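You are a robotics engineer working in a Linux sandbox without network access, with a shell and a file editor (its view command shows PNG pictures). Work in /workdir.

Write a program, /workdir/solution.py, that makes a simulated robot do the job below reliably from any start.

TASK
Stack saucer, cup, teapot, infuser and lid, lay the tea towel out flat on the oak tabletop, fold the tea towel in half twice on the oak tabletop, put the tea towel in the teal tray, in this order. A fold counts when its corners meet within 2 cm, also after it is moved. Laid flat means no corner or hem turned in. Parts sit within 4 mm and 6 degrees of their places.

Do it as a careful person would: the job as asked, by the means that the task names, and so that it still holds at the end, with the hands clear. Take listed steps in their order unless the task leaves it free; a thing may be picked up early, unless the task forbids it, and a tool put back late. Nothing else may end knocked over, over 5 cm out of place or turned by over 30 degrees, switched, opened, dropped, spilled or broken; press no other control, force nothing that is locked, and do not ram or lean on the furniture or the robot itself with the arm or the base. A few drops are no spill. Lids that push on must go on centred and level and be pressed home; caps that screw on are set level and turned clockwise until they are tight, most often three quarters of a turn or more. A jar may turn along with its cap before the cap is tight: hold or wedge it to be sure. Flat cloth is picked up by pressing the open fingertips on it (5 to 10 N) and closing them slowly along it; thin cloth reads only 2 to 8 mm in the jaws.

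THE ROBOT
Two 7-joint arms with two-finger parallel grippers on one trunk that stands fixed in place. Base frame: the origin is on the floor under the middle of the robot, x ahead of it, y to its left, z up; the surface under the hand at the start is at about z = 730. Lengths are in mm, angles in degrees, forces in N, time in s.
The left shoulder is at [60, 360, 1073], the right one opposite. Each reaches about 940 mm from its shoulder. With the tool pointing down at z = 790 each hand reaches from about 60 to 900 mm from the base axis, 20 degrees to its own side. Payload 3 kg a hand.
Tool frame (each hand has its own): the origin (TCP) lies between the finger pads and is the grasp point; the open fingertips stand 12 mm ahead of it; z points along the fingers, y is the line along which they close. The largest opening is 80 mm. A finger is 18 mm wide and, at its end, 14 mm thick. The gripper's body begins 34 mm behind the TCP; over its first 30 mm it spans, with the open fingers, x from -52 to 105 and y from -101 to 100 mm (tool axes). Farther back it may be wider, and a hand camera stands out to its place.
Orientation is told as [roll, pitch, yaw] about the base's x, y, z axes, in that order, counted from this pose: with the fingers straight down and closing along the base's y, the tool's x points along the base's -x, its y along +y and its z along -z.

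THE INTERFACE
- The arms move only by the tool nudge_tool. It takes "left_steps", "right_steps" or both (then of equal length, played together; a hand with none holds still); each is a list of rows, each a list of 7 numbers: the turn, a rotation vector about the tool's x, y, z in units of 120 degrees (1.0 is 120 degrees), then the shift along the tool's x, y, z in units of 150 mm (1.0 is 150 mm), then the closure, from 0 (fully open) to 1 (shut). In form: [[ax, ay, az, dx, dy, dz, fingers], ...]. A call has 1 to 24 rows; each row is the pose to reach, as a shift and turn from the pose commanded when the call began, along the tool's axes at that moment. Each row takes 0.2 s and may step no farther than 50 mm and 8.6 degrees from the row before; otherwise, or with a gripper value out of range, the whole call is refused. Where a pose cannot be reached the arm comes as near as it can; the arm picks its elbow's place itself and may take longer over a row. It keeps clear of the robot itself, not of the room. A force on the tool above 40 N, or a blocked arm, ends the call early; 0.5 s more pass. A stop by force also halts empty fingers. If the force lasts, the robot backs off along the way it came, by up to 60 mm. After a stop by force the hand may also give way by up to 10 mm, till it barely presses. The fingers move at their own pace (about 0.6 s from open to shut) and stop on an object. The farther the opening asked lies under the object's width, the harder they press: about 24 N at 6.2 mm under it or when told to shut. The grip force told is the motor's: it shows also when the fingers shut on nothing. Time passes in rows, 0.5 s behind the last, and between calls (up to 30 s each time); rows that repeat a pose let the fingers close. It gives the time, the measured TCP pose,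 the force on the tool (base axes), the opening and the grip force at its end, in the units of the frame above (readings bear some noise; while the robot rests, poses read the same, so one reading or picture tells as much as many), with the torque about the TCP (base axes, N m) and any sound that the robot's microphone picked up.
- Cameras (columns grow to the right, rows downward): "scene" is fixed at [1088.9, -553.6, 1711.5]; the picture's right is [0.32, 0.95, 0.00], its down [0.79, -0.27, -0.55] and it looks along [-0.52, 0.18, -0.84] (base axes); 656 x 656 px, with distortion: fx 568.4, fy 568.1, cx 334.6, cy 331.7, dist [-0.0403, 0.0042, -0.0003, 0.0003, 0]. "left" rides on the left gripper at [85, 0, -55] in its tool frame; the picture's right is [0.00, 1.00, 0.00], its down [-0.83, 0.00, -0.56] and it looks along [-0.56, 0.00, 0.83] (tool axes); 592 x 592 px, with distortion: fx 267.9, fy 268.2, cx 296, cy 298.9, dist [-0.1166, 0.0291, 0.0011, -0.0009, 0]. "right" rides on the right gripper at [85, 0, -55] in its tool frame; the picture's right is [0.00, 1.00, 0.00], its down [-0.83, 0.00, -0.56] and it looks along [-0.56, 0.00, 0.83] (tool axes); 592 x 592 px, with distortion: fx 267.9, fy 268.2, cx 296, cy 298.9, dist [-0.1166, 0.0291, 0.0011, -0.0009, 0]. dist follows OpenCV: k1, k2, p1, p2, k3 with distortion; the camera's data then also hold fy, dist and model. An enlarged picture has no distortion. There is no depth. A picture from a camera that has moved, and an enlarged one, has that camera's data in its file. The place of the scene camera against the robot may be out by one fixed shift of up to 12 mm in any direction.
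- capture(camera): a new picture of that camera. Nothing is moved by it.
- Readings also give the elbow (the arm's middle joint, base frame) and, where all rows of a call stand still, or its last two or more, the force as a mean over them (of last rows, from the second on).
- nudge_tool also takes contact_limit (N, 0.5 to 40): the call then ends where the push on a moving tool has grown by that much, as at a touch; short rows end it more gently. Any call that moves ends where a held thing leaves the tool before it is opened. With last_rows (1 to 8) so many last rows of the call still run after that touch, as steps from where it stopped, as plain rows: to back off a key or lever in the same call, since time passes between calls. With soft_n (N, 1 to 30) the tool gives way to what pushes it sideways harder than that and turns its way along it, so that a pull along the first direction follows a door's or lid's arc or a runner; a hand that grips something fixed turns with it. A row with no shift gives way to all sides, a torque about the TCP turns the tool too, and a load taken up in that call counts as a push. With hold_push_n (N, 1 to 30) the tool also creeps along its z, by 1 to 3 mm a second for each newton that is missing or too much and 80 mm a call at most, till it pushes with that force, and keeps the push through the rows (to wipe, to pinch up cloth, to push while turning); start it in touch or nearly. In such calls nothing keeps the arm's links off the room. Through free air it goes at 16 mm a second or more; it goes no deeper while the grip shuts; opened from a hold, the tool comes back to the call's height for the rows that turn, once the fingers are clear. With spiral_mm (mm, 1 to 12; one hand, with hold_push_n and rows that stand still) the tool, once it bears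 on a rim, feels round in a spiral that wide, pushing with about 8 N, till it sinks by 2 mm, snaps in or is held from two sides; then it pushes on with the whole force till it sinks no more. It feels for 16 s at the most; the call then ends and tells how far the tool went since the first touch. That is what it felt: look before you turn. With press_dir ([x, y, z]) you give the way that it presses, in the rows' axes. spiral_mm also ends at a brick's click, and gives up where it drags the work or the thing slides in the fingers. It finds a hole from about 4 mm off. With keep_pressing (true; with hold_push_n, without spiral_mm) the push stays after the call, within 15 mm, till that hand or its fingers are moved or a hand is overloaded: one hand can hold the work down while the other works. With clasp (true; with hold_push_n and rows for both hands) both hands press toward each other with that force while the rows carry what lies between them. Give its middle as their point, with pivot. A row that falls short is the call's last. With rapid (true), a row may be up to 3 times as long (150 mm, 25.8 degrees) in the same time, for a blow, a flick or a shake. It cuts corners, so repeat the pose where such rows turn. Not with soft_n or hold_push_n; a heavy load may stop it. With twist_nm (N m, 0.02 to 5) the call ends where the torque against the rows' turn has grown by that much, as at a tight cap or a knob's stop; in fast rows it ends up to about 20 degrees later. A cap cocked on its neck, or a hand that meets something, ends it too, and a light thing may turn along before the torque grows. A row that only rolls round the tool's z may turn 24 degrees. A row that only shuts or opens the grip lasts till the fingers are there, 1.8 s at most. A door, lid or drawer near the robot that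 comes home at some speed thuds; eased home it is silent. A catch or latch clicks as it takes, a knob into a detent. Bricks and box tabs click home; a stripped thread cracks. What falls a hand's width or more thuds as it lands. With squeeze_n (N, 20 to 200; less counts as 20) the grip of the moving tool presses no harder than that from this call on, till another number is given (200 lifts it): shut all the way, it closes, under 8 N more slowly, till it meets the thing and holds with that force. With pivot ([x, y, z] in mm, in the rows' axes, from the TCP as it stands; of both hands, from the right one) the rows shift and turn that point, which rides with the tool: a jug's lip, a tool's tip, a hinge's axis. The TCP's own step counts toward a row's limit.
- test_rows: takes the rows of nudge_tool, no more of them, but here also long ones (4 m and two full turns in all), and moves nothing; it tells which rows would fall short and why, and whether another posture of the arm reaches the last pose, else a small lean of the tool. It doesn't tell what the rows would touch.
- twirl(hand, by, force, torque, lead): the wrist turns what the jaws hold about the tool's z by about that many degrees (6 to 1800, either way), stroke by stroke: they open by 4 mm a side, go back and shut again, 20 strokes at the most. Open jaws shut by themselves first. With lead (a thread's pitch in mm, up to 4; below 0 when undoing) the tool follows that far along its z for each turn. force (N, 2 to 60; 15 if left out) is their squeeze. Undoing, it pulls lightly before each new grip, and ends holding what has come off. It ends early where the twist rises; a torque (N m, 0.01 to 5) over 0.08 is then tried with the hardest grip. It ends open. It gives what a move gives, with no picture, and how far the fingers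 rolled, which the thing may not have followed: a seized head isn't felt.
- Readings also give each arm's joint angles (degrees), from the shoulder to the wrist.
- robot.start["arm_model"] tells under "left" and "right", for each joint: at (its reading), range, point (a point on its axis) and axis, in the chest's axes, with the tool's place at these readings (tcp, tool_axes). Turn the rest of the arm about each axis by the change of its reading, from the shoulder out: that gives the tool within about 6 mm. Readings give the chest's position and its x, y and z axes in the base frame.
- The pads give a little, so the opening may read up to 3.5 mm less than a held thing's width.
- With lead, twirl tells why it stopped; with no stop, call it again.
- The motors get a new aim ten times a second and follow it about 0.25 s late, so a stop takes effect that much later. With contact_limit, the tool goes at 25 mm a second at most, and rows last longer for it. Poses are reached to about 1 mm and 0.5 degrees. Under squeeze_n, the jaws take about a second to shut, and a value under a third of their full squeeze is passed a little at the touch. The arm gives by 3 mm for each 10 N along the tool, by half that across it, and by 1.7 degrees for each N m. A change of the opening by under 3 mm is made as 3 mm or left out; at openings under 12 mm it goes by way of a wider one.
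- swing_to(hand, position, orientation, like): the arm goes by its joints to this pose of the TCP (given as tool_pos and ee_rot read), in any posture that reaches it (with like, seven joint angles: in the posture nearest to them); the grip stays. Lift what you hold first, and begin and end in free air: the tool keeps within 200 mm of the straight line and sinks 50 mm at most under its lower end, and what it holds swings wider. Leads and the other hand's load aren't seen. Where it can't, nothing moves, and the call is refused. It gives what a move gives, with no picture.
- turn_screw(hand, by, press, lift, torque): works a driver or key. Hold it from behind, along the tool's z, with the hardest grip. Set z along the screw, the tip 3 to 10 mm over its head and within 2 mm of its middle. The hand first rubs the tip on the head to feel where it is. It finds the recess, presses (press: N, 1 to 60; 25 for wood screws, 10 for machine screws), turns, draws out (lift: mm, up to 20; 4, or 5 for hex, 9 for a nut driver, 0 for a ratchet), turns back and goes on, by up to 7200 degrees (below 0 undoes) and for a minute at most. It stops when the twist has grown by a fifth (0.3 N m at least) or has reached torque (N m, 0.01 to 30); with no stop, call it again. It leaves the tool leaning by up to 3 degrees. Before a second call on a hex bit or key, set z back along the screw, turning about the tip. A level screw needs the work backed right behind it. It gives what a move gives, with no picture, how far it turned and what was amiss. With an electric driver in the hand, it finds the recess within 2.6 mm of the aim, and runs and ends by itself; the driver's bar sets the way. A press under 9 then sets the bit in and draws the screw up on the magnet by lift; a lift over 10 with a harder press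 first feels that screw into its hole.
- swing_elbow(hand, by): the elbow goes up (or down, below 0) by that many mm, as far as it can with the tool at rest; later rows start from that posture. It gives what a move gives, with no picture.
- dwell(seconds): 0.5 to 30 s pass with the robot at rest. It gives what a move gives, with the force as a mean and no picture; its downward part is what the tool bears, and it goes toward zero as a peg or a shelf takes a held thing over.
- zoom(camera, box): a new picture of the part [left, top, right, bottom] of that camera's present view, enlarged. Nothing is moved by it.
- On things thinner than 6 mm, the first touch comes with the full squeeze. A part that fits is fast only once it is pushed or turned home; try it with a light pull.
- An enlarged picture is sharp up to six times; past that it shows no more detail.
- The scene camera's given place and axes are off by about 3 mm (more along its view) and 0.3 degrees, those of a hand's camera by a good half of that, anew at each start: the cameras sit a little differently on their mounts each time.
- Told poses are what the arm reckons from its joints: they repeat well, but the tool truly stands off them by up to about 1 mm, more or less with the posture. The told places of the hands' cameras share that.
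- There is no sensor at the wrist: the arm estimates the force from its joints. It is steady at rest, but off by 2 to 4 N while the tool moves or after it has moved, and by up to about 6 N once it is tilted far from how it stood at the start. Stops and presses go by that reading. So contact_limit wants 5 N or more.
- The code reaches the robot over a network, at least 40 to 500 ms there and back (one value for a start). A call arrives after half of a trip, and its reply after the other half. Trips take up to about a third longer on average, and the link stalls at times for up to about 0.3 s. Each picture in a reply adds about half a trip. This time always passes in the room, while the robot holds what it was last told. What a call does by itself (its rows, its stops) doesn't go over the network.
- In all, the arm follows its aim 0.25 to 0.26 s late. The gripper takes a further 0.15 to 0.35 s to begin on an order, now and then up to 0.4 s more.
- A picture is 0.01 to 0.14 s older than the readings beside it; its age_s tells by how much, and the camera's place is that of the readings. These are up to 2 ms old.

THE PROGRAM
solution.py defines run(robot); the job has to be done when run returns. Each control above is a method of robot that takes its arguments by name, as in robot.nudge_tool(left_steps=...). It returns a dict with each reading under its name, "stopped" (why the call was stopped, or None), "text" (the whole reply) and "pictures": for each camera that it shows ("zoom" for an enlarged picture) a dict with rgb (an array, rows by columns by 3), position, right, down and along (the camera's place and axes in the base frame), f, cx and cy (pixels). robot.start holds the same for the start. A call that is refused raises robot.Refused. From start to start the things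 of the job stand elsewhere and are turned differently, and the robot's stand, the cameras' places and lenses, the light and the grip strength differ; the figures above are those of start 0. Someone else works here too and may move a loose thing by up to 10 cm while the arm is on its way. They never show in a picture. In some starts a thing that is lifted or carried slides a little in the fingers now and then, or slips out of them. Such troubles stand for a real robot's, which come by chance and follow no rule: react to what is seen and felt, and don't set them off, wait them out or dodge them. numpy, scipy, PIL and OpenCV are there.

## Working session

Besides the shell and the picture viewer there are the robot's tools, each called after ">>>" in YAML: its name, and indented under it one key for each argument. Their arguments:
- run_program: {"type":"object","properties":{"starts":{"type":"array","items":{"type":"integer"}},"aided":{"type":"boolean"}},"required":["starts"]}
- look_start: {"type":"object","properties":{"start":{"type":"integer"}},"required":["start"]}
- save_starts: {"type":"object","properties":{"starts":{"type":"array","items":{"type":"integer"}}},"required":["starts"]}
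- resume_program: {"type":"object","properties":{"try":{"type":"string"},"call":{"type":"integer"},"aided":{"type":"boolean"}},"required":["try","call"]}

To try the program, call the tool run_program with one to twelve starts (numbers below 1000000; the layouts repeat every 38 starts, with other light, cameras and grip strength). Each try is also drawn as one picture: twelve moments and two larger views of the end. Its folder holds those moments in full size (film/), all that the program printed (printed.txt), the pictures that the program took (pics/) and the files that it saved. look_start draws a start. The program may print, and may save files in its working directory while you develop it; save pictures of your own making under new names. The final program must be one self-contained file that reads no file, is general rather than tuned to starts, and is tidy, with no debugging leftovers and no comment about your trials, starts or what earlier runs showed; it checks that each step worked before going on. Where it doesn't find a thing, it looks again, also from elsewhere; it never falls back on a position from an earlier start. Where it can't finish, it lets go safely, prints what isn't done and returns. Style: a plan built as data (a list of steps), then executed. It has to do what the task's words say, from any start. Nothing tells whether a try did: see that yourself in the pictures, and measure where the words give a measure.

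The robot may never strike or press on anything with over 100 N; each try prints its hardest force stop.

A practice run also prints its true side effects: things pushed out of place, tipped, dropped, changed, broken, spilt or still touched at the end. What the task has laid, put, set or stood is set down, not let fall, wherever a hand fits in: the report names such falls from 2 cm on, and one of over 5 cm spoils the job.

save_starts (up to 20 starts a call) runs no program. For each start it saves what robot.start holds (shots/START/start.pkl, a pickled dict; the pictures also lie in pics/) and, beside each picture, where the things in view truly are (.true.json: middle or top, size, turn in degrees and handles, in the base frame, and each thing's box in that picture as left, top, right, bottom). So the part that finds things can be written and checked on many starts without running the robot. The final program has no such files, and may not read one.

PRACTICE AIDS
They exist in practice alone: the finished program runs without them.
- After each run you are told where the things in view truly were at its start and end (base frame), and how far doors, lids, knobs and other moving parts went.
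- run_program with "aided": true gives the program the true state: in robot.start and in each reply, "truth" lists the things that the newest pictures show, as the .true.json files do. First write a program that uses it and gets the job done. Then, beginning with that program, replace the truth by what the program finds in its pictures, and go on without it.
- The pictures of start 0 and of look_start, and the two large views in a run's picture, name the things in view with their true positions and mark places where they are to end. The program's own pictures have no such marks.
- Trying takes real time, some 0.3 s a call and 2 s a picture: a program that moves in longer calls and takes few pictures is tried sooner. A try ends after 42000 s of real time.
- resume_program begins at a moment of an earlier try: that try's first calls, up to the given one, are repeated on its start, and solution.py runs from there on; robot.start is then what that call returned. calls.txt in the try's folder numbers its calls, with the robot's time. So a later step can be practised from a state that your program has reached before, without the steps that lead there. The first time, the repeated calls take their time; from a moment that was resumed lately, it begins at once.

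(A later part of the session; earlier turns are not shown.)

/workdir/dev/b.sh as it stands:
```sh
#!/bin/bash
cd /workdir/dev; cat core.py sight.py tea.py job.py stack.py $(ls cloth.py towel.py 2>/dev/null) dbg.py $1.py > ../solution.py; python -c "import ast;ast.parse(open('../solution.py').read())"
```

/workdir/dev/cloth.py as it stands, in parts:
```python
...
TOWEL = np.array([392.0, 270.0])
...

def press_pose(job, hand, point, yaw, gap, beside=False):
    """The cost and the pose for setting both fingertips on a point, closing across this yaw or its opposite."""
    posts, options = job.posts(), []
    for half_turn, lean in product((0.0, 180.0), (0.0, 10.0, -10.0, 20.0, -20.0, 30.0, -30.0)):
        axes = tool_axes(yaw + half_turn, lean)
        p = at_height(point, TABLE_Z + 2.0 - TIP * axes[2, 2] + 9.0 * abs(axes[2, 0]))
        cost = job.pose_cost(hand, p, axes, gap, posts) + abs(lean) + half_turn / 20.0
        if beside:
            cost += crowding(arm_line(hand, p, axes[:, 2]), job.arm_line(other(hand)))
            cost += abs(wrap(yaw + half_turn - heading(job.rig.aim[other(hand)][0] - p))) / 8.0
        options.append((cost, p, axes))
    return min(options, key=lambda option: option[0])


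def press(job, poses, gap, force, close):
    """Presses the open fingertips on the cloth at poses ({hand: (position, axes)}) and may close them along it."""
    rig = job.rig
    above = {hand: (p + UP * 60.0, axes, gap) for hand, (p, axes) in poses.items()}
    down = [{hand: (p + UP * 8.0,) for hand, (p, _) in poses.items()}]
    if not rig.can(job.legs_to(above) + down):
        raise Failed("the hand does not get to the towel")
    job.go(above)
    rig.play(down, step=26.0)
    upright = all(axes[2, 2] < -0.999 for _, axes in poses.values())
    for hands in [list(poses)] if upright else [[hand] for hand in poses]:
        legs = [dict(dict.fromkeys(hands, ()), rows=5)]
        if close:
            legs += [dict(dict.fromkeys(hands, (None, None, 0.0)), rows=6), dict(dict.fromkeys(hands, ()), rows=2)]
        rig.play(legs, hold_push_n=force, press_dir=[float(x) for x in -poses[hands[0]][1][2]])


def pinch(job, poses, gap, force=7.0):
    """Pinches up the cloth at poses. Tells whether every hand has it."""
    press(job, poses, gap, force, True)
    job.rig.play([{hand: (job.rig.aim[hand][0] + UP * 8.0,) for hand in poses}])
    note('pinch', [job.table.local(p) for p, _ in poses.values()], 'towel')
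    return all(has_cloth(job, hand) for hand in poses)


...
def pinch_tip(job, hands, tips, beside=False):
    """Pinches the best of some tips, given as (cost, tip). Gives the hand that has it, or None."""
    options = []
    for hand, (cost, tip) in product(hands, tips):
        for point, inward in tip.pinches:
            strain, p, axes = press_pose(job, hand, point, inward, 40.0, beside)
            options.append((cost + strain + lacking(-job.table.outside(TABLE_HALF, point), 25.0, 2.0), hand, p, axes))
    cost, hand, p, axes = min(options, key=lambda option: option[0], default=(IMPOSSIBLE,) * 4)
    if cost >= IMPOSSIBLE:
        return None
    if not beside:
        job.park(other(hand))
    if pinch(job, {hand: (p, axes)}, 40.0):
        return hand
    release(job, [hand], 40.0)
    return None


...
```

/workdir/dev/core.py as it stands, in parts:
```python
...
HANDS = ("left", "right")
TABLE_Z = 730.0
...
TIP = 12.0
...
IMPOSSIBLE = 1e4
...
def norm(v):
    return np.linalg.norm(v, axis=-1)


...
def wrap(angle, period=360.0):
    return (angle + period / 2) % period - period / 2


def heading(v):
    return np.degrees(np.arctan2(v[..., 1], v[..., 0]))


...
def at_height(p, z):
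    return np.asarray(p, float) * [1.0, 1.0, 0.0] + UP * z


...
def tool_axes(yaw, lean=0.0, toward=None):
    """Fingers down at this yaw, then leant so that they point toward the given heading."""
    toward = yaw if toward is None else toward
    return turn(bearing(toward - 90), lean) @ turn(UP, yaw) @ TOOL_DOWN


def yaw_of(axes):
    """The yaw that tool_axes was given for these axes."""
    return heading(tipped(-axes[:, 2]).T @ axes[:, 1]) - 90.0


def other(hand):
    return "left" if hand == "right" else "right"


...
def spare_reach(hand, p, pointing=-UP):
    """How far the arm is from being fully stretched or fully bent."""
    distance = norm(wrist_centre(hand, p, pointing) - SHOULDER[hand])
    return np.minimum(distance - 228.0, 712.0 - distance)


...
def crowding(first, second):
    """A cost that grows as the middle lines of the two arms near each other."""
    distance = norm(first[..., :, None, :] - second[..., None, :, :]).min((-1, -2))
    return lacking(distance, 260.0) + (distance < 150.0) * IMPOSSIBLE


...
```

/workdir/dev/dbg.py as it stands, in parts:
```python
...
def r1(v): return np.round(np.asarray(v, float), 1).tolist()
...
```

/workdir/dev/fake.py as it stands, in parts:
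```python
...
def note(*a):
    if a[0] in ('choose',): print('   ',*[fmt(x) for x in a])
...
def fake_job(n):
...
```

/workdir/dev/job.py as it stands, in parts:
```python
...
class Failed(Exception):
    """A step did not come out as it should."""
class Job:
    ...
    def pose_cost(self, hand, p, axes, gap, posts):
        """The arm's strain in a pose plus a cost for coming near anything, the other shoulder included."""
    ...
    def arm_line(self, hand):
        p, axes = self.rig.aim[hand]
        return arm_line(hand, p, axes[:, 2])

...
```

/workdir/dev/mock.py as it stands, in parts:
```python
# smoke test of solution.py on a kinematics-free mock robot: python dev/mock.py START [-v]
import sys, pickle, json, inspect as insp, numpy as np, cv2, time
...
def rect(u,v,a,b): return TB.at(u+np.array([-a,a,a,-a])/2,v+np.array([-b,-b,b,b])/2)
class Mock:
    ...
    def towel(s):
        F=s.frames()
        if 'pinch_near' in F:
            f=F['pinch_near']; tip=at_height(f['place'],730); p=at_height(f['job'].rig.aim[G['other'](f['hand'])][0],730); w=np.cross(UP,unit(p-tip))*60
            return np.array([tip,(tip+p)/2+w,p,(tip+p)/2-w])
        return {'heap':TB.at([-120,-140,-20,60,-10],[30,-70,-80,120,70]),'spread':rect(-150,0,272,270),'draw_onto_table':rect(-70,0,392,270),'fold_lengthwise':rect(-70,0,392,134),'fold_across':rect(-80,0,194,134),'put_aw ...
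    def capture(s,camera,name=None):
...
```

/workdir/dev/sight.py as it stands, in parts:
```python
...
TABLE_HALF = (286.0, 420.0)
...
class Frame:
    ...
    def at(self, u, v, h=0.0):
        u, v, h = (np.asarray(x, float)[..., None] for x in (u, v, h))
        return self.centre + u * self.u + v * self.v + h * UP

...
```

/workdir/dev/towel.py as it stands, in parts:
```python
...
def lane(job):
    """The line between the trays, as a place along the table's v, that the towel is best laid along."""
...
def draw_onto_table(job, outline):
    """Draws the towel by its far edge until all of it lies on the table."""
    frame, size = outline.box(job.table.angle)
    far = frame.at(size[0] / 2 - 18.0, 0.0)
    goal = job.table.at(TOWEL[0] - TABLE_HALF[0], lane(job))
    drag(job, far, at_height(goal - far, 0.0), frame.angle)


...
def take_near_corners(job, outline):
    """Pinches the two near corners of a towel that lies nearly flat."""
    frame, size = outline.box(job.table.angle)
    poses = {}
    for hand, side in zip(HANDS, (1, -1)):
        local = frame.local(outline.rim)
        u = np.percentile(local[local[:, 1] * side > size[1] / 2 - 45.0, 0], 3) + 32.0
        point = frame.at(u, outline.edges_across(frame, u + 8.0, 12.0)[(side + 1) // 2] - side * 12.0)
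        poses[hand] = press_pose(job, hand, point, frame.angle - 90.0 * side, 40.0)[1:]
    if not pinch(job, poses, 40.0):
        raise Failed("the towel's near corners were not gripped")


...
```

```bash
cd /workdir && cat > dev/p15.py <<'E'
exec(open('/workdir/dev/fake.py').read().split("if __name__")[0])
for n in map(int,sys.argv[1:]):
    job=fake_job(n); tb=job.table; L=lane(job); print(n,r1(tb.centre),'lane',round(L))
    for v in (L,):
      ends=[tb.at(u,v) for u in (-250,98)]
      for hands in (HANDS,HANDS[::-1]):
        poses=[press_pose(job,h,e,tb.angle+t,60.) for h,e,t in zip(hands,ends,(0,180))]
        lines=[arm_line(h,p,a[:,2]) for h,(_,p,a) in zip(hands,poses)]
        print('  ',hands,[(round(c),round(wrap(yaw_of(a)-tb.angle)),round(np.degrees(np.arcsin(a[:,2]@tb.u))),round(spare_reach(h,p,a[:,2]))) for h,(c,p,a) in zip(hands,poses)],'dist',round(norm(lines[0][:,None]-lines[1][None]).min()))
E
python dev/p15.py 4 0 32 1 3 26 7 2 10 9 12
```

```text
4 [611.0, -400.0, 730.0] lane 14
   ('left', 'right') [(55, -180, 20, 3), (2, -180, 0, 137)] dist 229
   ('right', 'left') [(9, 0, 0, 18), (10698, -180, 30, -149)] dist 208
0 [561.0, -400.0, 730.0] lane 12
   ('left', 'right') [(29, 0, 0, 0), (2, -180, 0, 186)] dist 206
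   ('right', 'left') [(21, 0, -20, 33), (10521, -180, 30, -122)] dist 145
32 [511.0, -350.0, 730.0] lane -28
   ('left', 'right') [(16, 0, 0, 24), (2, -180, 0, 235)] dist 220
   ('right', 'left') [(38, 0, -30, 23), (10331, -180, 30, -87)] dist 117
1 [711.0, -50.0, 730.0] lane -42
   ('left', 'right') [(0, 0, 0, 182), (15, -180, 10, 23)] dist 146
   ('right', 'left') [(0, 0, 0, 185), (10100, -180, 30, -21)] dist 138
3 [611.0, -50.0, 730.0] lane -28
   ('left', 'right') [(0, 0, 0, 232), (0, -180, 0, 80)] dist 203
   ('right', 'left') [(0, 0, 0, 119), (11, -180, 10, 32)] dist 193
26 [511.0, -50.0, 730.0] lane -28
   ('left', 'right') [(0, 0, 0, 184), (0, -180, 0, 169)] dist 232
   ('right', 'left') [(0, 0, 0, 58), (0, -180, 0, 86)] dist 245
7 [661.0, 0.0, 730.0] lane -28
   ('left', 'right') [(0, 0, 0, 224), (10, -180, 10, 43)] dist 168
   ('right', 'left') [(0, 0, 0, 186), (20, -180, 10, 17)] dist 173
2 [644.0, 78.0, 730.0] lane -28
   ('left', 'right') [(2, 0, 0, 145), (39, -180, 20, 14)] dist 88
   ('right', 'left') [(0, 0, 0, 193), (0, -180, 0, 76)] dist 319
10 [644.0, 149.0, 730.0] lane -28
   ('left', 'right') [(0, 0, 0, 195), (10079, -180, 30, -9)] dist 56
   ('right', 'left') [(0, 0, 0, 230), (0, -180, 0, 96)] dist 308
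9 [680.0, 43.0, 730.0] lane -28
   ('left', 'right') [(2, 0, 0, 96), (49, -180, 30, 22)] dist 71
   ('right', 'left') [(0, 0, 0, 208), (1, -180, 0, 31)] dist 322
12 [680.0, 114.0, 730.0] lane -28
   ('left', 'right') [(0, 0, 0, 146), (10095, -180, 30, -16)] dist 61
   ('right', 'left') [(0, 0, 0, 240), (0, -180, 0, 53)] dist 312
```

```bash
cd /workdir && python - <<'E'
s=open('dev/cloth.py').read()
a=s.index('def press_pose('); b=s.index('def press(job')
s=s[:a]+'''def press_poses(job, hand, point, yaw, gap):
    """Costs and poses for setting both fingertips on a point, closing across this yaw or its opposite."""
    posts, options = job.posts(), []
    for half_turn, lean in product((0.0, 180.0), (0.0, 10.0, -10.0, 20.0, -20.0, 30.0, -30.0)):
        axes = tool_axes(yaw + half_turn, lean)
        p = at_height(point, TABLE_Z + 2.0 - TIP * axes[2, 2] + 9.0 * abs(axes[2, 0]))
        options.append((job.pose_cost(hand, p, axes, gap, posts) + abs(lean) + half_turn / 20.0, p, axes))
    return options


def press_pose(job, hand, point, yaw, gap, beside=False):
    """The best cost and pose for pressing on a point, if need be beside the other hand and facing it."""
    options = press_poses(job, hand, point, yaw, gap)
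    if beside:
        options = [(cost + crowding(arm_line(hand, p, axes[:, 2]), job.arm_line(other(hand)))
                    + abs(wrap(yaw_of(axes) - heading(job.rig.aim[other(hand)][0] - p))) / 8.0, p, axes)
                   for cost, p, axes in options]
    return min(options, key=lambda option: option[0])


def press_pair(job, places, gap):
    """The best cost and poses for pressing with both hands at once, at places given as {hand: (point, yaw)}."""
    left, right = ([(cost, (p, axes), arm_line(hand, p, axes[:, 2]))
                    for cost, p, axes in press_poses(job, hand, *places[hand], gap)] for hand in HANDS)
    return min(((a[0] + b[0] + crowding(a[2], b[2]), dict(left=a[1], right=b[1])) for a, b in product(left, right)),
               key=lambda option: option[0])


'''+s[b:]
open('dev/cloth.py','w').write(s)
s=open('dev/towel.py').read()
a=s.index('    options = []\n    for hands in (HANDS, HANDS[::-1]):'); b=s.index('    if cost >= IMPOSSIBLE:\n        raise Failed("the hands do not reach')
s=s[:a]+'''    cost, poses = min((press_pair(job, {near: (ends[0], angle), other(near): (ends[1], angle + 180.0)}, 60.0)
                       for near in HANDS), key=lambda option: option[0])
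    note('pair', cost, [(yaw_of(axes) - angle, np.degrees(np.arcsin(axes[:, 2] @ frame.u))) for _, axes in poses.values()])
'''+s[b:]
s=s.replace('''    poses = {}
    for hand, side in zip(HANDS, (1, -1)):
        local = frame.local(outline.rim)
''','''    local, places = frame.local(outline.rim), {}
    for hand, side in zip(HANDS, (1, -1)):
''').replace('''        poses[hand] = press_pose(job, hand, point, frame.angle - 90.0 * side, 40.0)[1:]
    if not pinch(job, poses, 40.0):''','''        places[hand] = (point, frame.angle - 90.0 * side)
    if not pinch(job, press_pair(job, places, 40.0)[1], 40.0):''')
s=s.replace('''job.table.at(TOWEL[0] - TABLE_HALF[0], lane(job))''','''job.table.at(TOWEL[0] - TABLE_HALF[0] - 8.0, lane(job))''')
open('dev/towel.py','w').write(s)
s=open('dev/mock.py').read()
s=s.replace("'draw_onto_table':rect(-70,0,392,270)","'draw_onto_table':rect(-80,14 if N==4 else -28,392,270)")
open('dev/mock.py','w').write(s)
E
dev/b.sh m2; cd /tmp; for n in 4 1 7; do python /workdir/dev/mock.py $n -v | grep 'pair\|FAILED\|state\|Trace\|fold down'; done
```

```text
   > pair 65.60 ((-180.00 20.00) (-180.00 0.00))
   > choose lay the fold down 151.26 38.46 (((l [-254.0, -105.0, 170.0]) (r [95.0, -105.0, 170.0])) ((l [-254.0, 34.0, 22.0]) (r [95.0, 34.0, 22.0])))
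4 state put_away sim s 221 calls 97 cpu 11
   > pair 85.27 ((-180.00 30.00) (-180.00 10.00))
   > choose lay the fold down 404.53 50.08 (((l [-256.0, 91.0, 170.0]) (r [91.0, 91.0, 170.0])) ((l [-256.0, -48.0, 22.0]) (r [91.0, -48.0, 22.0])))
1 state put_away sim s 223 calls 97 cpu 14
   > pair 51.29 ((-180.00 30.00) (-180.00 0.00))
   > choose lay the fold down 214.16 52.61 (((l [-254.0, 91.0, 170.0]) (r [95.0, 91.0, 170.0])) ((l [-254.0, -48.0, 22.0]) (r [95.0, -48.0, 22.0])))
7 state put_away sim s 220 calls 98 cpu 12
```

```bash
cd /workdir && python - <<'E'
s=open('dev/cloth.py').read()
s=s.replace("crowding(a[2], b[2]), dict(","crowding(a[2], b[2]) / 4, dict(")
open('dev/cloth.py','w').write(s)
s=open('dev/core.py').read()
s=s.replace("(distance < 150.0) * IMPOSSIBLE","(distance < 140.0) * IMPOSSIBLE * 4")
open('dev/core.py','w').write(s)
E
dev/b.sh m2; cd /tmp; for n in 1 7; do python /workdir/dev/mock.py $n -v | grep 'pair\|FAILED\|state\|Trace'; done
```

```text
   > pair 47.30 ((-0.00 0.00) (-180.00 10.00))
1 state put_away sim s 224 calls 97 cpu 14
   > pair 23.08 ((0.00 0.00) (-180.00 0.00))
7 state put_away sim s 216 calls 97 cpu 14
```

>>> run_program:
  starts: [0,4,32,1,3,26,7,2,10,9]
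  aided: true

```text
start 0: the program ran to its end; ended at 171 s after 87 calls; force stops 0; side effects: none; picture: runs/037_start0/film.png
truly, at the start (base frame, mm): blue-rimmed saucer middle [385.0, -170.0, 741.0], turned -90.0 degrees; wide teacup middle [520.0, -170.0, 759.0], turned 90.0 degrees; little teapot middle [608.0, -93.0, 770.0], turned -90.0 degrees; tea infuser middle [455.0, -47.0, 758.0], turned -90.0 degrees; teapot lid middle [368.0, -47.0, 748.0], turned -90.0 degrees; tea towel middle [549.0, -422.0, 750.0], its own corners [[488.0, -400.0, 737.0], [448.0, -464.0, 731.0], [528.0, -448.0, 758.0], [670.0, -305.0, 731.0]], 26% lying open; oak tabletop top [561.0, -400.0, 730.0], turned -90.0 degrees; basket top [493.0, -701.0, 734.0], turned -92.0 degrees; wooden tea tray middle [490.0, -122.0, 737.0], turned -90.0 degrees; pepper mill middle [950.0, 110.0, 960.0], turned 0.0 degrees; coffee mill middle [990.0, -130.0, 982.0], turned 0.0 degrees; coffee mill drawer middle [990.0, -157.0, 944.0], slid to -0.0 (shut 0.0, open 70.0); teal tray middle [493.0, -701.0, 747.0], turned -92.0 degrees; coffee mill crank middle [1048.0, -130.0, 1088.0], turned to -0.0 degrees (shut 0.0, open 360.0)
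truly, at the end (base frame, mm): blue-rimmed saucer middle [385.0, -170.0, 741.0], turned -90.0 degrees; wide teacup middle [520.0, -170.0, 759.0], turned 90.0 degrees; little teapot middle [608.0, -93.0, 770.0], turned -90.0 degrees; tea infuser middle [455.0, -47.0, 758.0], turned -90.0 degrees; teapot lid middle [368.0, -47.0, 748.0], turned -90.0 degrees; tea towel middle [386.0, -395.0, 749.0], its own corners [[452.0, -401.0, 731.0], [260.0, -372.0, 729.0], [469.0, -413.0, 731.0], [400.0, -360.0, 785.0]], 21% lying open; oak tabletop top [561.0, -400.0, 730.0], turned -90.0 degrees; basket top [493.0, -701.0, 734.0], turned -92.0 degrees; teal tray middle [493.0, -701.0, 747.0], turned -92.0 degrees
truly, parts that move: coffee mill drawer slides from 0 (shut) to 70 (open) mm: -0 at the start, -0 to -0 on the way, -0 at the end; coffee mill crank turns from 0 (shut) to 360 (open) degrees: -0 at the start, -0 to -0 on the way, -0 at the end

start 4: the program ran to its end; ended at 240 s after 131 calls; force stops 1, the hardest at 47 N; side effects: none; picture: runs/037_start4/film.png
truly, at the start (base frame, mm): blue-rimmed saucer middle [435.0, -170.0, 741.0], turned -90.0 degrees; wide teacup middle [570.0, -170.0, 759.0], turned 90.0 degrees; little teapot middle [658.0, -93.0, 770.0], turned -90.0 degrees; tea infuser middle [505.0, -47.0, 758.0], turned -90.0 degrees; teapot lid middle [418.0, -47.0, 748.0], turned -90.0 degrees; tea towel middle [592.0, -403.0, 752.0], its own corners [[519.0, -380.0, 735.0], [491.0, -449.0, 731.0], [581.0, -465.0, 762.0], [677.0, -289.0, 731.0]], 21% lying open; oak tabletop top [611.0, -400.0, 730.0], turned -90.0 degrees; basket top [490.0, -695.0, 734.0], turned -95.0 degrees; teal tray middle [490.0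, -695.0, 747.0], turned -95.0 degrees; wooden tea tray middle [540.0, -122.0, 737.0], turned -90.0 degrees
truly, at the end (base frame, mm): blue-rimmed saucer middle [435.0, -170.0, 741.0], turned -90.0 degrees; wide teacup middle [570.0, -170.0, 759.0], turned 90.0 degrees; little teapot middle [658.0, -93.0, 770.0], turned -90.0 degrees; tea infuser middle [505.0, -47.0, 758.0], turned -90.0 degrees; teapot lid middle [418.0, -47.0, 748.0], turned -90.0 degrees; tea towel middle [437.0, -478.0, 753.0], its own corners [[504.0, -394.0, 741.0], [472.0, -408.0, 746.0], [530.0, -522.0, 734.0], [437.0, -619.0, 735.0]], 28% lying open; oak tabletop top [611.0, -400.0, 730.0], turned -90.0 degrees; basket top [490.0, -695.0, 734.0], turned -95.0 degrees; teal tray middle [490.0, -695.0, 747.0], turned -95.0 degrees
truly, parts that move: coffee mill drawer slides from 0 (shut) to 70 (open) mm: -0 at the start, -0 to -0 on the way, -0 at the end

start 32: the program ran to its end; ended at 180 s after 80 calls; force stops 0; side effects: none; picture: runs/037_start32/film.png
truly, at the start (base frame, mm): blue-rimmed saucer middle [324.0, -133.0, 741.0], turned -86.0 degrees; wide teacup middle [459.0, -124.0, 759.0], turned 94.0 degrees; little teapot middle [544.0, 5.0, 771.0], turned 4.0 degrees; tea infuser middle [385.0, -6.0, 758.0], turned -86.0 degrees; teapot lid middle [299.0, -12.0, 748.0], turned -86.0 degrees; tea towel middle [474.0, -356.0, 747.0], its own corners [[418.0, -343.0, 735.0], [388.0, -444.0, 738.0], [404.0, -369.0, 766.0], [535.0, -228.0, 731.0]], 30% lying open; oak tabletop top [511.0, -350.0, 730.0], turned -90.0 degrees; basket top [416.0, -652.0, 734.0], turned -86.0 degrees; wooden tea tray middle [426.0, -78.0, 737.0], turned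 -86.0 degrees; teal tray middle [416.0, -652.0, 747.0], turned -86.0 degrees
truly, at the end (base frame, mm): blue-rimmed saucer middle [324.0, -133.0, 741.0], turned -86.0 degrees; wide teacup middle [459.0, -124.0, 759.0], turned 94.0 degrees; little teapot middle [544.0, 5.0, 771.0], turned 4.0 degrees; tea infuser middle [385.0, -6.0, 758.0], turned -86.0 degrees; teapot lid middle [299.0, -12.0, 748.0], turned -86.0 degrees; tea towel middle [610.0, -367.0, 743.0], its own corners [[548.0, -484.0, 738.0], [619.0, -543.0, 731.0], [455.0, -278.0, 731.0], [665.0, -211.0, 731.0]], 44% lying open; oak tabletop top [511.0, -350.0, 730.0], turned -90.0 degrees; basket top [416.0, -652.0, 734.0], turned -86.0 degrees; teal tray middle [416.0, -652.0, 747.0], turned -86.0 degrees; wooden tea tray middle [426.0, -78.0, 737.0], turned -86.0 degrees; lock cover middle [730.0, -528.0, 623.0], turned -90.0 degrees; cover board middle [690.0, -588.0, 607.0], turned -90.0 degrees
truly, parts that move: coffee mill drawer slides from 0 (shut) to 70 (open) mm: -0 at the start, -0 to -0 on the way, -0 at the end; coffee mill crank turns from 0 (shut) to 360 (open) degrees: -0 at the start, -0 to -0 on the way, -0 at the end

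start 1: the program ran to its end; ended at 84 s after 53 calls; force stops 0; side effects: ts towel on the floor; picture: runs/037_start1/film.png
truly, at the start (base frame, mm): blue-rimmed saucer middle [531.0, 170.0, 741.0], turned -88.0 degrees; wide teacup middle [665.0, 174.0, 759.0], turned 92.0 degrees; little teapot middle [751.0, 253.0, 770.0], turned -88.0 degrees; tea infuser middle [597.0, 295.0, 758.0], turned -88.0 degrees; teapot lid middle [510.0, 292.0, 748.0], turned -88.0 degrees; tea towel middle [680.0, -69.0, 749.0], its own corners [[616.0, -49.0, 731.0], [600.0, -128.0, 740.0], [612.0, -90.0, 790.0], [763.0, 44.0, 731.0]], 27% lying open; oak tabletop top [711.0, -50.0, 730.0], turned -90.0 degrees; basket top [643.0, -353.0, 734.0], turned -91.0 degrees; wooden tea tray middle [634.0, 221.0, 737.0], turned -88.0 degrees; teal tray middle [643.0, -353.0, 747.0], turned -91.0 degrees
truly, at the end (base frame, mm): blue-rimmed saucer middle [531.0, 170.0, 741.0], turned -88.0 degrees; wide teacup middle [665.0, 174.0, 759.0], turned 92.0 degrees; little teapot middle [751.0, 253.0, 770.0], turned -88.0 degrees; tea infuser middle [597.0, 295.0, 758.0], turned -88.0 degrees; teapot lid middle [510.0, 292.0, 748.0], turned -88.0 degrees; tea towel middle [347.0, -34.0, 10.0], its own corners [[499.0, -166.0, 1.0], [434.0, -17.0, 1.0], [274.0, 154.0, 1.0], [232.0, -86.0, 1.0]], 42% lying open; oak tabletop top [711.0, -50.0, 730.0], turned -90.0 degrees; basket top [643.0, -353.0, 734.0], turned -91.0 degrees; wooden tea tray middle [634.0, 221.0, 737.0], turned -88.0 degrees
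truly, parts that move: coffee mill drawer slides from 0 (shut) to 70 (open) mm: -0 at the start, -0 to -0 on the way, -0 at the end; coffee mill crank turns from 0 (shut) to 360 (open) degrees: -0 at the start, -0 to -0 on the way, -0 at the end

start 3: the program ran to its end; ended at 68 s after 31 calls; force stops 0; side effects: none; picture: runs/037_start3/film.png
truly, at the start (base frame, mm): blue-rimmed saucer middle [435.0, 180.0, 741.0], turned -90.0 degrees; wide teacup middle [570.0, 180.0, 759.0], turned 90.0 degrees; little teapot middle [658.0, 257.0, 770.0], turned -90.0 degrees; tea infuser middle [505.0, 303.0, 758.0], turned -90.0 degrees; teapot lid middle [418.0, 303.0, 748.0], turned -90.0 degrees; tea towel middle [617.0, -49.0, 748.0], its own corners [[552.0, -31.0, 731.0], [529.0, -118.0, 742.0], [539.0, -50.0, 770.0], [708.0, 47.0, 731.0]], 29% lying open; oak tabletop top [611.0, -50.0, 730.0], turned -90.0 degrees; basket top [537.0, -345.0, 734.0], turned -93.0 degrees; teal tray middle [537.0, -345.0, 747.0], turned -93.0 degrees; wooden tea tray middle [540.0, 228.0, 737.0], turned -90.0 degrees
truly, at the end (base frame, mm): blue-rimmed saucer middle [435.0, 180.0, 741.0], turned -90.0 degrees; wide teacup middle [570.0, 180.0, 759.0], turned 90.0 degrees; little teapot middle [658.0, 257.0, 770.0], turned -90.0 degrees; tea infuser middle [505.0, 303.0, 758.0], turned -90.0 degrees; teapot lid middle [418.0, 303.0, 748.0], turned -90.0 degrees; tea towel middle [585.0, -40.0, 746.0], its own corners [[572.0, -37.0, 731.0], [533.0, 55.0, 731.0], [599.0, 38.0, 731.0], [541.0, -148.0, 731.0]], 27% lying open; oak tabletop top [611.0, -50.0, 730.0], turned -90.0 degrees; basket top [537.0, -345.0, 734.0], turned -93.0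 degrees; teal tray middle [537.0, -345.0, 747.0], turned -93.0 degrees; wooden tea tray middle [540.0, 228.0, 737.0], turned -90.0 degrees
truly, parts that move: coffee mill drawer slides from 0 (shut) to 70 (open) mm: -0 at the start, -0 to -0 on the way, -0 at the end

start 26: the program ran to its end; ended at 727 s after 309 calls; force stops 2, the hardest at 237 N; side effects: none; picture: runs/037_start26/film.png
truly, at the start (base frame, mm): blue-rimmed saucer middle [332.0, 182.0, 741.0], turned -91.0 degrees; wide teacup middle [467.0, 179.0, 759.0], turned 89.0 degrees; little teapot middle [556.0, 253.0, 770.0], turned -91.0 degrees; tea infuser middle [405.0, 304.0, 758.0], turned -91.0 degrees; teapot lid middle [318.0, 306.0, 748.0], turned -91.0 degrees; tea towel middle [415.0, -70.0, 750.0], its own corners [[339.0, -57.0, 732.0], [306.0, -119.0, 733.0], [409.0, -115.0, 754.0], [488.0, 39.0, 731.0]], 23% lying open; oak tabletop top [511.0, -50.0, 730.0], turned -90.0 degrees; basket top [436.0, -351.0, 734.0], turned -90.0 degrees; teal tray middle [436.0, -351.0, 747.0], turned -90.0 degrees; wooden tea tray middle [438.0, 228.0, 737.0], turned -91.0 degrees; cover board middle [690.0, -288.0, 607.0], turned -90.0 degrees; coffee mill middle [940.0, 220.0, 982.0], turned 0.0 degrees; coffee mill drawer middle [940.0, 193.0, 944.0], slid to -0.0 (shut 0.0, open 70.0); pepper mill middle [900.0, 460.0, 960.0], turned 0.0 degrees
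truly, at the end (base frame, mm): blue-rimmed saucer middle [332.0, 182.0, 741.0], turned -91.0 degrees; wide teacup middle [467.0, 179.0, 759.0], turned 89.0 degrees; little teapot middle [556.0, 253.0, 770.0], turned -91.0 degrees; tea infuser middle [405.0, 304.0, 758.0], turned -91.0 degrees; teapot lid middle [318.0, 306.0, 748.0], turned -91.0 degrees; tea towel middle [344.0, -94.0, 747.0], its own corners [[385.0, -156.0, 731.0], [391.0, -203.0, 737.0], [421.0, -38.0, 741.0], [344.0, -100.0, 753.0]], 24% lying open; oak tabletop top [511.0, -50.0, 730.0], turned -90.0 degrees; basket top [436.0, -351.0, 734.0], turned -90.0 degrees
truly, parts that move: coffee mill drawer slides from 0 (shut) to 70 (open) mm: -0 at the start, -0 to -0 on the way, -0 at the end; coffee mill crank turns from 0 (shut) to 360 (open) degrees: -0 at the start, -0 to -0 on the way, -0 at the end

start 7: the program ran to its end; ended at 111 s after 59 calls; force stops 0; side effects: ts towel on the floor; picture: runs/037_start7/film.png
truly, at the start (base frame, mm): blue-rimmed saucer middle [485.0, 230.0, 741.0], turned -90.0 degrees; wide teacup middle [620.0, 230.0, 759.0], turned 90.0 degrees; little teapot middle [708.0, 307.0, 770.0], turned -90.0 degrees; tea infuser middle [555.0, 353.0, 758.0], turned -90.0 degrees; teapot lid middle [468.0, 353.0, 748.0], turned -90.0 degrees; tea towel middle [563.0, -13.0, 751.0], its own corners [[523.0, -12.0, 731.0], [498.0, -99.0, 731.0], [528.0, -78.0, 798.0], [597.0, 124.0, 731.0]], 25% lying open; oak tabletop top [661.0, 0.0, 730.0], turned -90.0 degrees; basket top [622.0, -304.0, 734.0], turned -93.0 degrees; wooden tea tray middle [590.0, 278.0, 737.0], turned -90.0 degrees; teal tray middle [622.0, -304.0,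 747.0], turned -93.0 degrees
truly, at the end (base frame, mm): blue-rimmed saucer middle [485.0, 230.0, 741.0], turned -90.0 degrees; wide teacup middle [620.0, 230.0, 759.0], turned 90.0 degrees; little teapot middle [708.0, 307.0, 770.0], turned -90.0 degrees; tea infuser middle [555.0, 353.0, 758.0], turned -90.0 degrees; teapot lid middle [468.0, 353.0, 748.0], turned -90.0 degrees; tea towel middle [393.0, 45.0, 10.0], its own corners [[483.0, -140.0, 1.0], [431.0, 31.0, 1.0], [399.0, 219.0, 1.0], [248.0, 36.0, 1.0]], 44% lying open; oak tabletop top [661.0, 0.0, 730.0], turned -90.0 degrees; basket top [622.0, -304.0, 734.0], turned -93.0 degrees; wooden tea tray middle [590.0, 278.0, 737.0], turned -90.0 degrees
truly, parts that move: coffee mill drawer slides from 0 (shut) to 70 (open) mm: -0 at the start, -0 to -0 on the way, -0 at the end

start 2: the program ran to its end; ended at 475 s after 189 calls; force stops 0; side effects: none; picture: runs/037_start2/film.png
truly, at the start (base frame, mm): blue-rimmed saucer middle [357.0, 117.0, 741.0], turned -45.0 degrees; wide teacup middle [452.0, 212.0, 759.0], turned 135.0 degrees; little teapot middle [461.0, 328.0, 770.0], turned -45.0 degrees; tea infuser middle [320.0, 253.0, 758.0], turned -45.0 degrees; teapot lid middle [258.0, 192.0, 748.0], turned -45.0 degrees; tea towel middle [583.0, 57.0, 748.0], its own corners [[528.0, 14.0, 734.0], [580.0, -61.0, 749.0], [606.0, 34.0, 790.0], [547.0, 201.0, 731.0]], 24% lying open; oak tabletop top [644.0, 78.0, 730.0], turned -45.0 degrees; basket top [783.0, -198.0, 734.0], turned -43.0 degrees; coffee mill drawer middle [776.0, 554.0, 944.0], slid to -0.0 (shut 0.0, open 70.0); coffee mill middle [757.0, 573.0, 982.0], turned 45.0 degrees; wooden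 tea tray middle [397.0, 225.0, 737.0], turned -45.0 degrees; sponge middle [919.0, 594.0, 916.0], turned -145.0 degrees
truly, at the end (base frame, mm): blue-rimmed saucer middle [357.0, 117.0, 741.0], turned -45.0 degrees; wide teacup middle [452.0, 212.0, 759.0], turned 135.0 degrees; little teapot middle [461.0, 328.0, 770.0], turned -45.0 degrees; tea infuser middle [320.0, 253.0, 758.0], turned -45.0 degrees; teapot lid middle [258.0, 192.0, 748.0], turned -45.0 degrees; tea towel middle [513.0, -58.0, 717.0], its own corners [[368.0, -61.0, 628.0], [501.0, -188.0, 621.0], [554.0, 97.0, 733.0], [577.0, 137.0, 751.0]], 47% lying open; oak tabletop top [644.0, 78.0, 730.0], turned -45.0 degrees; basket top [783.0, -198.0, 734.0], turned -43.0 degrees
truly, parts that move: coffee mill drawer slides from 0 (shut) to 70 (open) mm: -0 at the start, -0 to -0 on the way, -0 at the end

start 10: the program ran to its end; ended at 164 s after 100 calls; force stops 0; side effects: ts towel on the floor; picture: runs/037_start10/film.png
truly, at the start (base frame, mm): blue-rimmed saucer middle [357.0, 187.0, 741.0], turned -45.0 degrees; wide teacup middle [453.0, 283.0, 759.0], turned 135.0 degrees; little teapot middle [461.0, 399.0, 770.0], turned -45.0 degrees; tea infuser middle [320.0, 324.0, 758.0], turned -45.0 degrees; teapot lid middle [258.0, 262.0, 748.0], turned -45.0 degrees; tea towel middle [641.0, 135.0, 752.0], its own corners [[585.0, 94.0, 731.0], [625.0, 25.0, 737.0], [662.0, 91.0, 767.0], [613.0, 272.0, 731.0]], 21% lying open; oak tabletop top [644.0, 149.0, 730.0], turned -45.0 degrees; basket top [824.0, -87.0, 734.0], turned -44.0 degrees; wooden tea tray middle [397.0, 296.0, 737.0], turned -45.0 degrees; coffee mill middle [757.0,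 643.0, 982.0], turned 45.0 degrees; coffee mill drawer middle [776.0, 624.0, 944.0], slid to -0.0 (shut 0.0, open 70.0)
truly, at the end (base frame, mm): blue-rimmed saucer middle [357.0, 187.0, 741.0], turned -45.0 degrees; wide teacup middle [453.0, 283.0, 759.0], turned 135.0 degrees; little teapot middle [461.0, 399.0, 770.0], turned -45.0 degrees; tea infuser middle [320.0, 324.0, 758.0], turned -45.0 degrees; teapot lid middle [258.0, 262.0, 748.0], turned -45.0 degrees; tea towel middle [424.0, 43.0, 14.0], its own corners [[364.0, 160.0, 18.0], [482.0, 58.0, 1.0], [284.0, 88.0, 1.0], [432.0, -84.0, 10.0]], 28% lying open; oak tabletop top [644.0, 149.0, 730.0], turned -45.0 degrees; basket top [824.0, -87.0, 734.0], turned -44.0 degrees
truly, parts that move: coffee mill drawer slides from 0 (shut) to 70 (open) mm: -0 at the start, -0 to -0 on the way, -0 at the end

start 9: the program ran to its end; ended at 711 s after 329 calls; force stops 0; side effects: none; picture: runs/037_start9/film.png
truly, at the start (base frame, mm): blue-rimmed saucer middle [392.0, 81.0, 741.0], turned -45.0 degrees; wide teacup middle [488.0, 177.0, 759.0], turned 135.0 degrees; little teapot middle [496.0, 293.0, 770.0], turned -45.0 degrees; tea infuser middle [355.0, 218.0, 758.0], turned -45.0 degrees; teapot lid middle [293.0, 156.0, 748.0], turned -45.0 degrees; tea towel middle [660.0, 25.0, 748.0], its own corners [[592.0, -4.0, 736.0], [619.0, -82.0, 735.0], [700.0, -25.0, 761.0], [654.0, 120.0, 731.0]], 24% lying open; oak tabletop top [680.0, 43.0, 730.0], turned -45.0 degrees; basket top [825.0, -234.0, 734.0], turned -44.0 degrees; wooden tea tray middle [433.0, 190.0, 737.0], turned -45.0 degrees; teal tray middle [825.0, -234.0, 747.0], turned -44.0 degrees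; coffee mill middle [792.0, 537.0, 982.0], turned 45.0 degrees; coffee mill drawer middle [811.0, 518.0, 944.0], slid to -0.0 (shut 0.0, open 70.0)
truly, at the end (base frame, mm): blue-rimmed saucer middle [392.0, 81.0, 741.0], turned -45.0 degrees; wide teacup middle [488.0, 177.0, 759.0], turned 135.0 degrees; little teapot middle [496.0, 293.0, 770.0], turned -45.0 degrees; tea infuser middle [355.0, 218.0, 758.0], turned -45.0 degrees; teapot lid middle [293.0, 156.0, 748.0], turned -45.0 degrees; tea towel middle [602.0, -116.0, 764.0], its own corners [[687.0, -106.0, 731.0], [583.0, -135.0, 731.0], [570.0, -118.0, 736.0], [592.0, -87.0, 732.0]], 14% lying open; oak tabletop top [680.0, 43.0, 730.0], turned -45.0 degrees; basket top [825.0, -234.0, 734.0], turned -44.0 degrees
truly, parts that move: coffee mill drawer slides from 0 (shut) to 70 (open) mm: -0 at the start, -0 to -0 on the way, -0 at the end; coffee mill crank turns from 0 (shut) to 360 (open) degrees: -0 at the start, -0 to -0 on the way, -0 at the end; pepper mill crank turns from 0 (shut) to 360 (open) degrees: 0 at the start, 0 to 0 on the way, 0 at the end
```

```bash
cd /workdir
for n in 0 4 32 1 3 26 7 2 10 9; do echo "== $n"; grep -a 'FAILED\|STOP\|Error\|> flat\|> fold\|> tray\|> stretch' runs/037_start$n/log.txt | grep -av 'contact\|touch' | sed 's/TRUE.*\]\] / open /' | cut -c1-190 | head -14; done
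```

```text
== 0
   > FAILED no way was found to lay the towel down by its diagonal
   > FAILED the towel was not gripped
   > FAILED no way was found to lay out a corner
   > FAILED not flat
== 4
   > FAILED the hand does not get to the towel
   > FAILED the towel was not gripped
#51 nudge_tool R[13] [398.2, -451.3, 744.9] [0.1, 0.2, 37.3] F[-1.38, -1.77, 6.77] w4.0/37 t=95.7 real=104 STOP stopped in row 13 (right hand): the force on the tool passed its limit at 47 N
#70 nudge_tool L[18] [370.2, -375.0, 982.3] [1.0, -7.8, -74.7] F[0.9, -1.4, -0.4] w2.0/37 R[18] [468.4, -743.6, 984.5] [-0.3, -0.1, 104.7] F[-0.7, 1.3, -1.8] w4.0/37 t=130.0 real=33 STOP sto
   > stretch 381.46  open 0.23
#87 nudge_tool L[14] [366.1, -354.3, 984.8] [0.8, -3.9, -75.2] F[1.0, -2.8, 0.9] w1.8/37 R[14] [478.0, -764.1, 980.2] [0.6, -0.2, 105.4] F[-2.1, -0.3, -1.6] w2.9/37 t=167.8 real=33 STOP stop
   > stretch 424.83  open 0.27
#109 nudge_tool L[12] [367.9, -363.1, 980.6] [0.4, -5.4, -74.6] F[2.2, -4.6, -0.3] w2.4/37 R[12] [471.6, -755.3, 985.6] [-0.3, -0.4, 105.1] F[-1.8, 1.7, -0.4] w2.9/37 t=215.9 real=21 STOP st
   > stretch 405.71  open 0.19
   > FAILED no way was found to lay out a corner
   > FAILED not flat
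== 32
#33 nudge_tool L[19] [411.2, -256.7, 981.3] [-0.1, -0.1, -90.1] F[-0.8, -0.6, 1.5] w2.5/38 R[19] [410.8, -662.1, 981.7] [0.2, -0.1, 89.8] F[0.7, 1.4, -0.3] w3.7/38 t=71.3 real=59 STOP stoppe
   > stretch 405.40  open 0.2
#60 nudge_tool L[13] [411.0, -234.9, 984.0] [0.3, 0.2, -90.2] F[-0.1, -2.1, -0.2] w2.2/38 R[13] [411.9, -685.7, 982.2] [-0.1, -0.1, 90.1] F[-0.1, 0.8, 0.5] w2.5/34 t=131.8 real=33 STOP stopp
   > stretch 450.80  open 0.21
   > FAILED no way was found to spread the towel
   > FAILED the way of the right hand was barred
== 1
   > FAILED the towel was not seen
   > FAILED the hands did not get through with the towel
   > FAILED the towel was not found
   > FAILED the towel was not found
   > FAILED not flat
== 3
   > FAILED the hand does not get to the towel
   > FAILED the hands did not get through with the towel
   > FAILED the way of the left hand was barred
== 26
#34 nudge_tool L[21] [616.2, -187.0, 979.7] [3.5, 3.5, -179.7] F[-2.2, -1.0, 1.4] w4.1/42 R[21] [273.0, -188.5, 983.1] [-4.7, 4.4, 0.1] F[2.2, 0.1, -3.0] w2.0/38 t=76.4 real=48 STOP stopped 
   > stretch 343.22  open 0.17
#52 nudge_tool L[17] [651.1, -189.2, 981.7] [6.3, 6.8, -179.8] F[-3.3, -4.0, 1.8] w2.6/42 R[17] [233.4, -188.3, 984.6] [-10.6, 8.8, -0.8] F[4.9, 0.4, -2.3] w2.0/38 t=121.0 real=41 STOP stopp
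   > stretch 417.71  open 0.18
#69 nudge_tool L[13] [655.0, -187.9, 984.5] [7.3, 8.2, -179.4] F[-3.8, -0.7, 2.6] w2.6/42 R[13] [232.1, -187.9, 981.9] [-10.3, 8.8, -0.9] F[3.5, 0.4, -2.5] w2.3/41 t=159.3 real=27 STOP stopp
   > stretch 422.91  open 0.17
#87 nudge_tool L[14] [633.0, -188.7, 981.7] [2.9, 3.4, -180.0] F[-1.7, -0.2, 3.5] w2.9/42 R[14] [253.1, -187.9, 984.5] [-6.3, 6.5, -0.4] F[1.6, 0.0, -2.2] w2.3/42 t=202.0 real=23 STOP stoppe
   > stretch 379.91  open 0.17
#104 nudge_tool L[18] [638.2, -188.8, 985.1] [5.8, 6.3, -179.8] F[-3.8, 0.1, 1.9] w2.6/42 R[18] [248.3, -190.2, 981.7] [-7.6, 6.9, -0.2] F[3.5, 0.1, -2.7] w1.7/42 t=244.7 real=28 STOP stoppe
   > stretch 389.92  open 0.14
#132 nudge_tool L[13] [657.1, -188.6, 982.1] [7.3, 8.0, -179.5] F[-3.7, 0.7, 1.1] w2.3/42 R[13] [227.0, -187.6, 985.8] [-10.9, 9.4, -1.0] F[4.9, 0.9, -3.7] w1.7/42 t=308.1 real=25 STOP stopp
   > stretch 430.12  open 0.17
   > FAILED the towel's corners were not found
#160 nudge_tool R[13] [364.8, -158.9, 745.7] [0.1, 10.5, 26.2] F[-0.22, -0.03, 3.34] w29.9/0 t=373.1 real=13 STOP stopped in row 6 (right hand): the force on the tool passed its limit at 54 
== 7
   > FAILED the towel was not gripped
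   > FAILED the towel was not seen
   > FAILED the hands did not get through with the towel
   > FAILED the towel was not found
   > FAILED not flat
== 2
#35 nudge_tool L[19] [702.1, 217.1, 981.1] [-0.1, 0.1, -134.8] F[-1.0, -3.9, -2.4] w2.8/25 R[19] [434.8, -50.2, 982.8] [0.1, 0.2, 44.9] F[2.4, 3.9, -0.7] w2.6/25 t=84.6 real=56 STOP stopped 
   > stretch 378.02  open 0.21
#53 nudge_tool L[16] [723.2, 239.3, 979.5] [0.0, -0.1, -134.8] F[-2.8, -2.3, -1.7] w2.6/24 R[16] [414.4, -71.0, 984.1] [-0.1, -0.1, 44.9] F[1.5, 0.8, 0.4] w2.6/25 t=134.0 real=49 STOP stoppe
   > stretch 437.80  open 0.21
   > stretch 290.49  open 0.24
   > FAILED the hands did not have a short edge of the towel
#98 nudge_tool L[21] [685.3, 196.4, 978.6] [-0.5, -0.5, -134.9] F[-1.7, -2.5, -2.4] w2.5/25 R[21] [454.9, -28.9, 982.8] [-0.2, 0.0, 45.0] F[2.8, 3.2, 0.5] w2.6/24 t=253.8 real=20 STOP stoppe
   > stretch 322.28  open 0.16
#116 nudge_tool L[19] [707.2, 220.4, 980.9] [-0.1, -0.2, -134.9] F[0.9, -0.7, -2.6] w0.0/20 R[19] [431.5, -56.9, 984.9] [0.1, 0.4, 44.7] F[-0.5, 0.7, -0.6] w2.6/25 t=301.9 real=32 STOP stopp
   > stretch 391.05  open 0.24
#144 nudge_tool L[16] [709.3, 223.1, 979.4] [-0.1, -0.3, -135.1] F[-2.1, -3.8, -1.0] w2.6/24 R[16] [428.5, -54.1, 985.7] [-0.1, -0.4, 45.0] F[2.5, 2.4, -1.3] w2.6/26 t=365.7 real=20 STOP sto
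   > stretch 394.62  open 0.19
#161 nudge_tool L[15] [724.0, 240.0, 985.1] [-0.1, -0.3, -134.8] F[-1.3, -1.7, -2.3] w2.6/25 R[15] [414.1, -72.7, 981.4] [-0.2, 0.3, 45.2] F[2.9, 3.1, -1.0] w1.8/24 t=413.2 real=28 STOP stop
   > stretch 440.26  open 0.22
== 10
#45 nudge_tool L[18] [718.5, 310.8, 980.8] [-0.3, -0.5, -134.9] F[-3.2, -5.0, -0.3] w2.1/41 R[18] [408.3, 2.1, 982.9] [-0.2, -0.1, 45.1] F[2.1, 1.1, 1.2] w2.5/34 t=82.8 real=51 STOP stopped 
   > stretch 437.63  open 0.19
#59 nudge_tool L[15] [616.8, 240.8, 1125.7] [-0.1, 0.2, -45.1] F[-0.6, -2.7, -1.9] w6.4/5 R[15] [762.4, 94.2, 1128.0] [-25.4, 5.3, 133.9] F[0.2, -0.5, 0.8] w2.5/35 t=114.7 real=27 STOP stopp
   > stretch 206.63  open 0.21
   > FAILED the towel was not found
   > FAILED the towel was not found
   > FAILED the towel was not found
   > FAILED not flat
== 9
#35 nudge_tool L[15] [445.9, -60.7, 981.4] [0.2, 0.2, -75.0] F[0.5, -1.5, 1.0] w1.9/26 R[15] [555.7, -462.3, 984.9] [0.3, 0.0, 104.9] F[1.9, 2.2, 3.1] w2.2/26 t=72.2 real=35 STOP stopped in 
   > stretch 416.35  open 0.19
#54 nudge_tool L[14] [444.5, -50.6, 983.3] [0.0, 0.0, -75.1] F[-0.3, -0.9, 0.8] w0.0/20 R[14] [555.9, -472.5, 985.7] [0.1, 0.2, 105.2] F[3.0, 2.6, 0.9] w1.9/26 t=118.6 real=36 STOP stopped i
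   > stretch 436.37  open 0.27
#73 nudge_tool L[13] [445.1, -56.2, 982.0] [-0.2, -0.1, -75.1] F[0.7, -2.0, 3.3] w3.0/26 R[13] [555.4, -466.0, 984.4] [0.0, 0.1, 104.9] F[0.6, 3.4, 1.1] w1.9/26 t=163.8 real=23 STOP stopped 
   > stretch 424.39  open 0.21
#90 nudge_tool L[16] [448.7, -70.3, 985.8] [0.2, 0.2, -74.9] F[0.4, -2.4, 1.6] w2.6/25 R[16] [552.1, -453.7, 982.2] [0.0, 0.1, 104.9] F[0.7, 4.7, 3.8] w3.0/26 t=204.4 real=30 STOP stopped in
   > stretch 397.11  open 0.19
#108 nudge_tool L[18] [447.6, -64.4, 984.2] [0.0, 0.2, -74.8] F[0.7, -4.0, 2.5] w2.2/26 R[18] [553.8, -457.9, 984.9] [0.2, -0.2, 105.0] F[-0.3, 4.5, 1.2] w3.0/26 t=251.7 real=31 STOP stopped
   > stretch 407.58  open 0.2
#125 nudge_tool L[16] [447.1, -65.9, 984.3] [0.0, -0.2, -75.1] F[-0.9, -2.5, 4.0] w2.2/26 R[16] [553.4, -454.6, 985.4] [0.3, 0.1, 104.8] F[-1.3, 3.6, 1.0] w1.9/26 t=296.1 real=27 STOP stoppe
   > stretch 402.97  open 0.21
   > FAILED the towel's corners were not found
   > FAILED the towel's corners were not found
```

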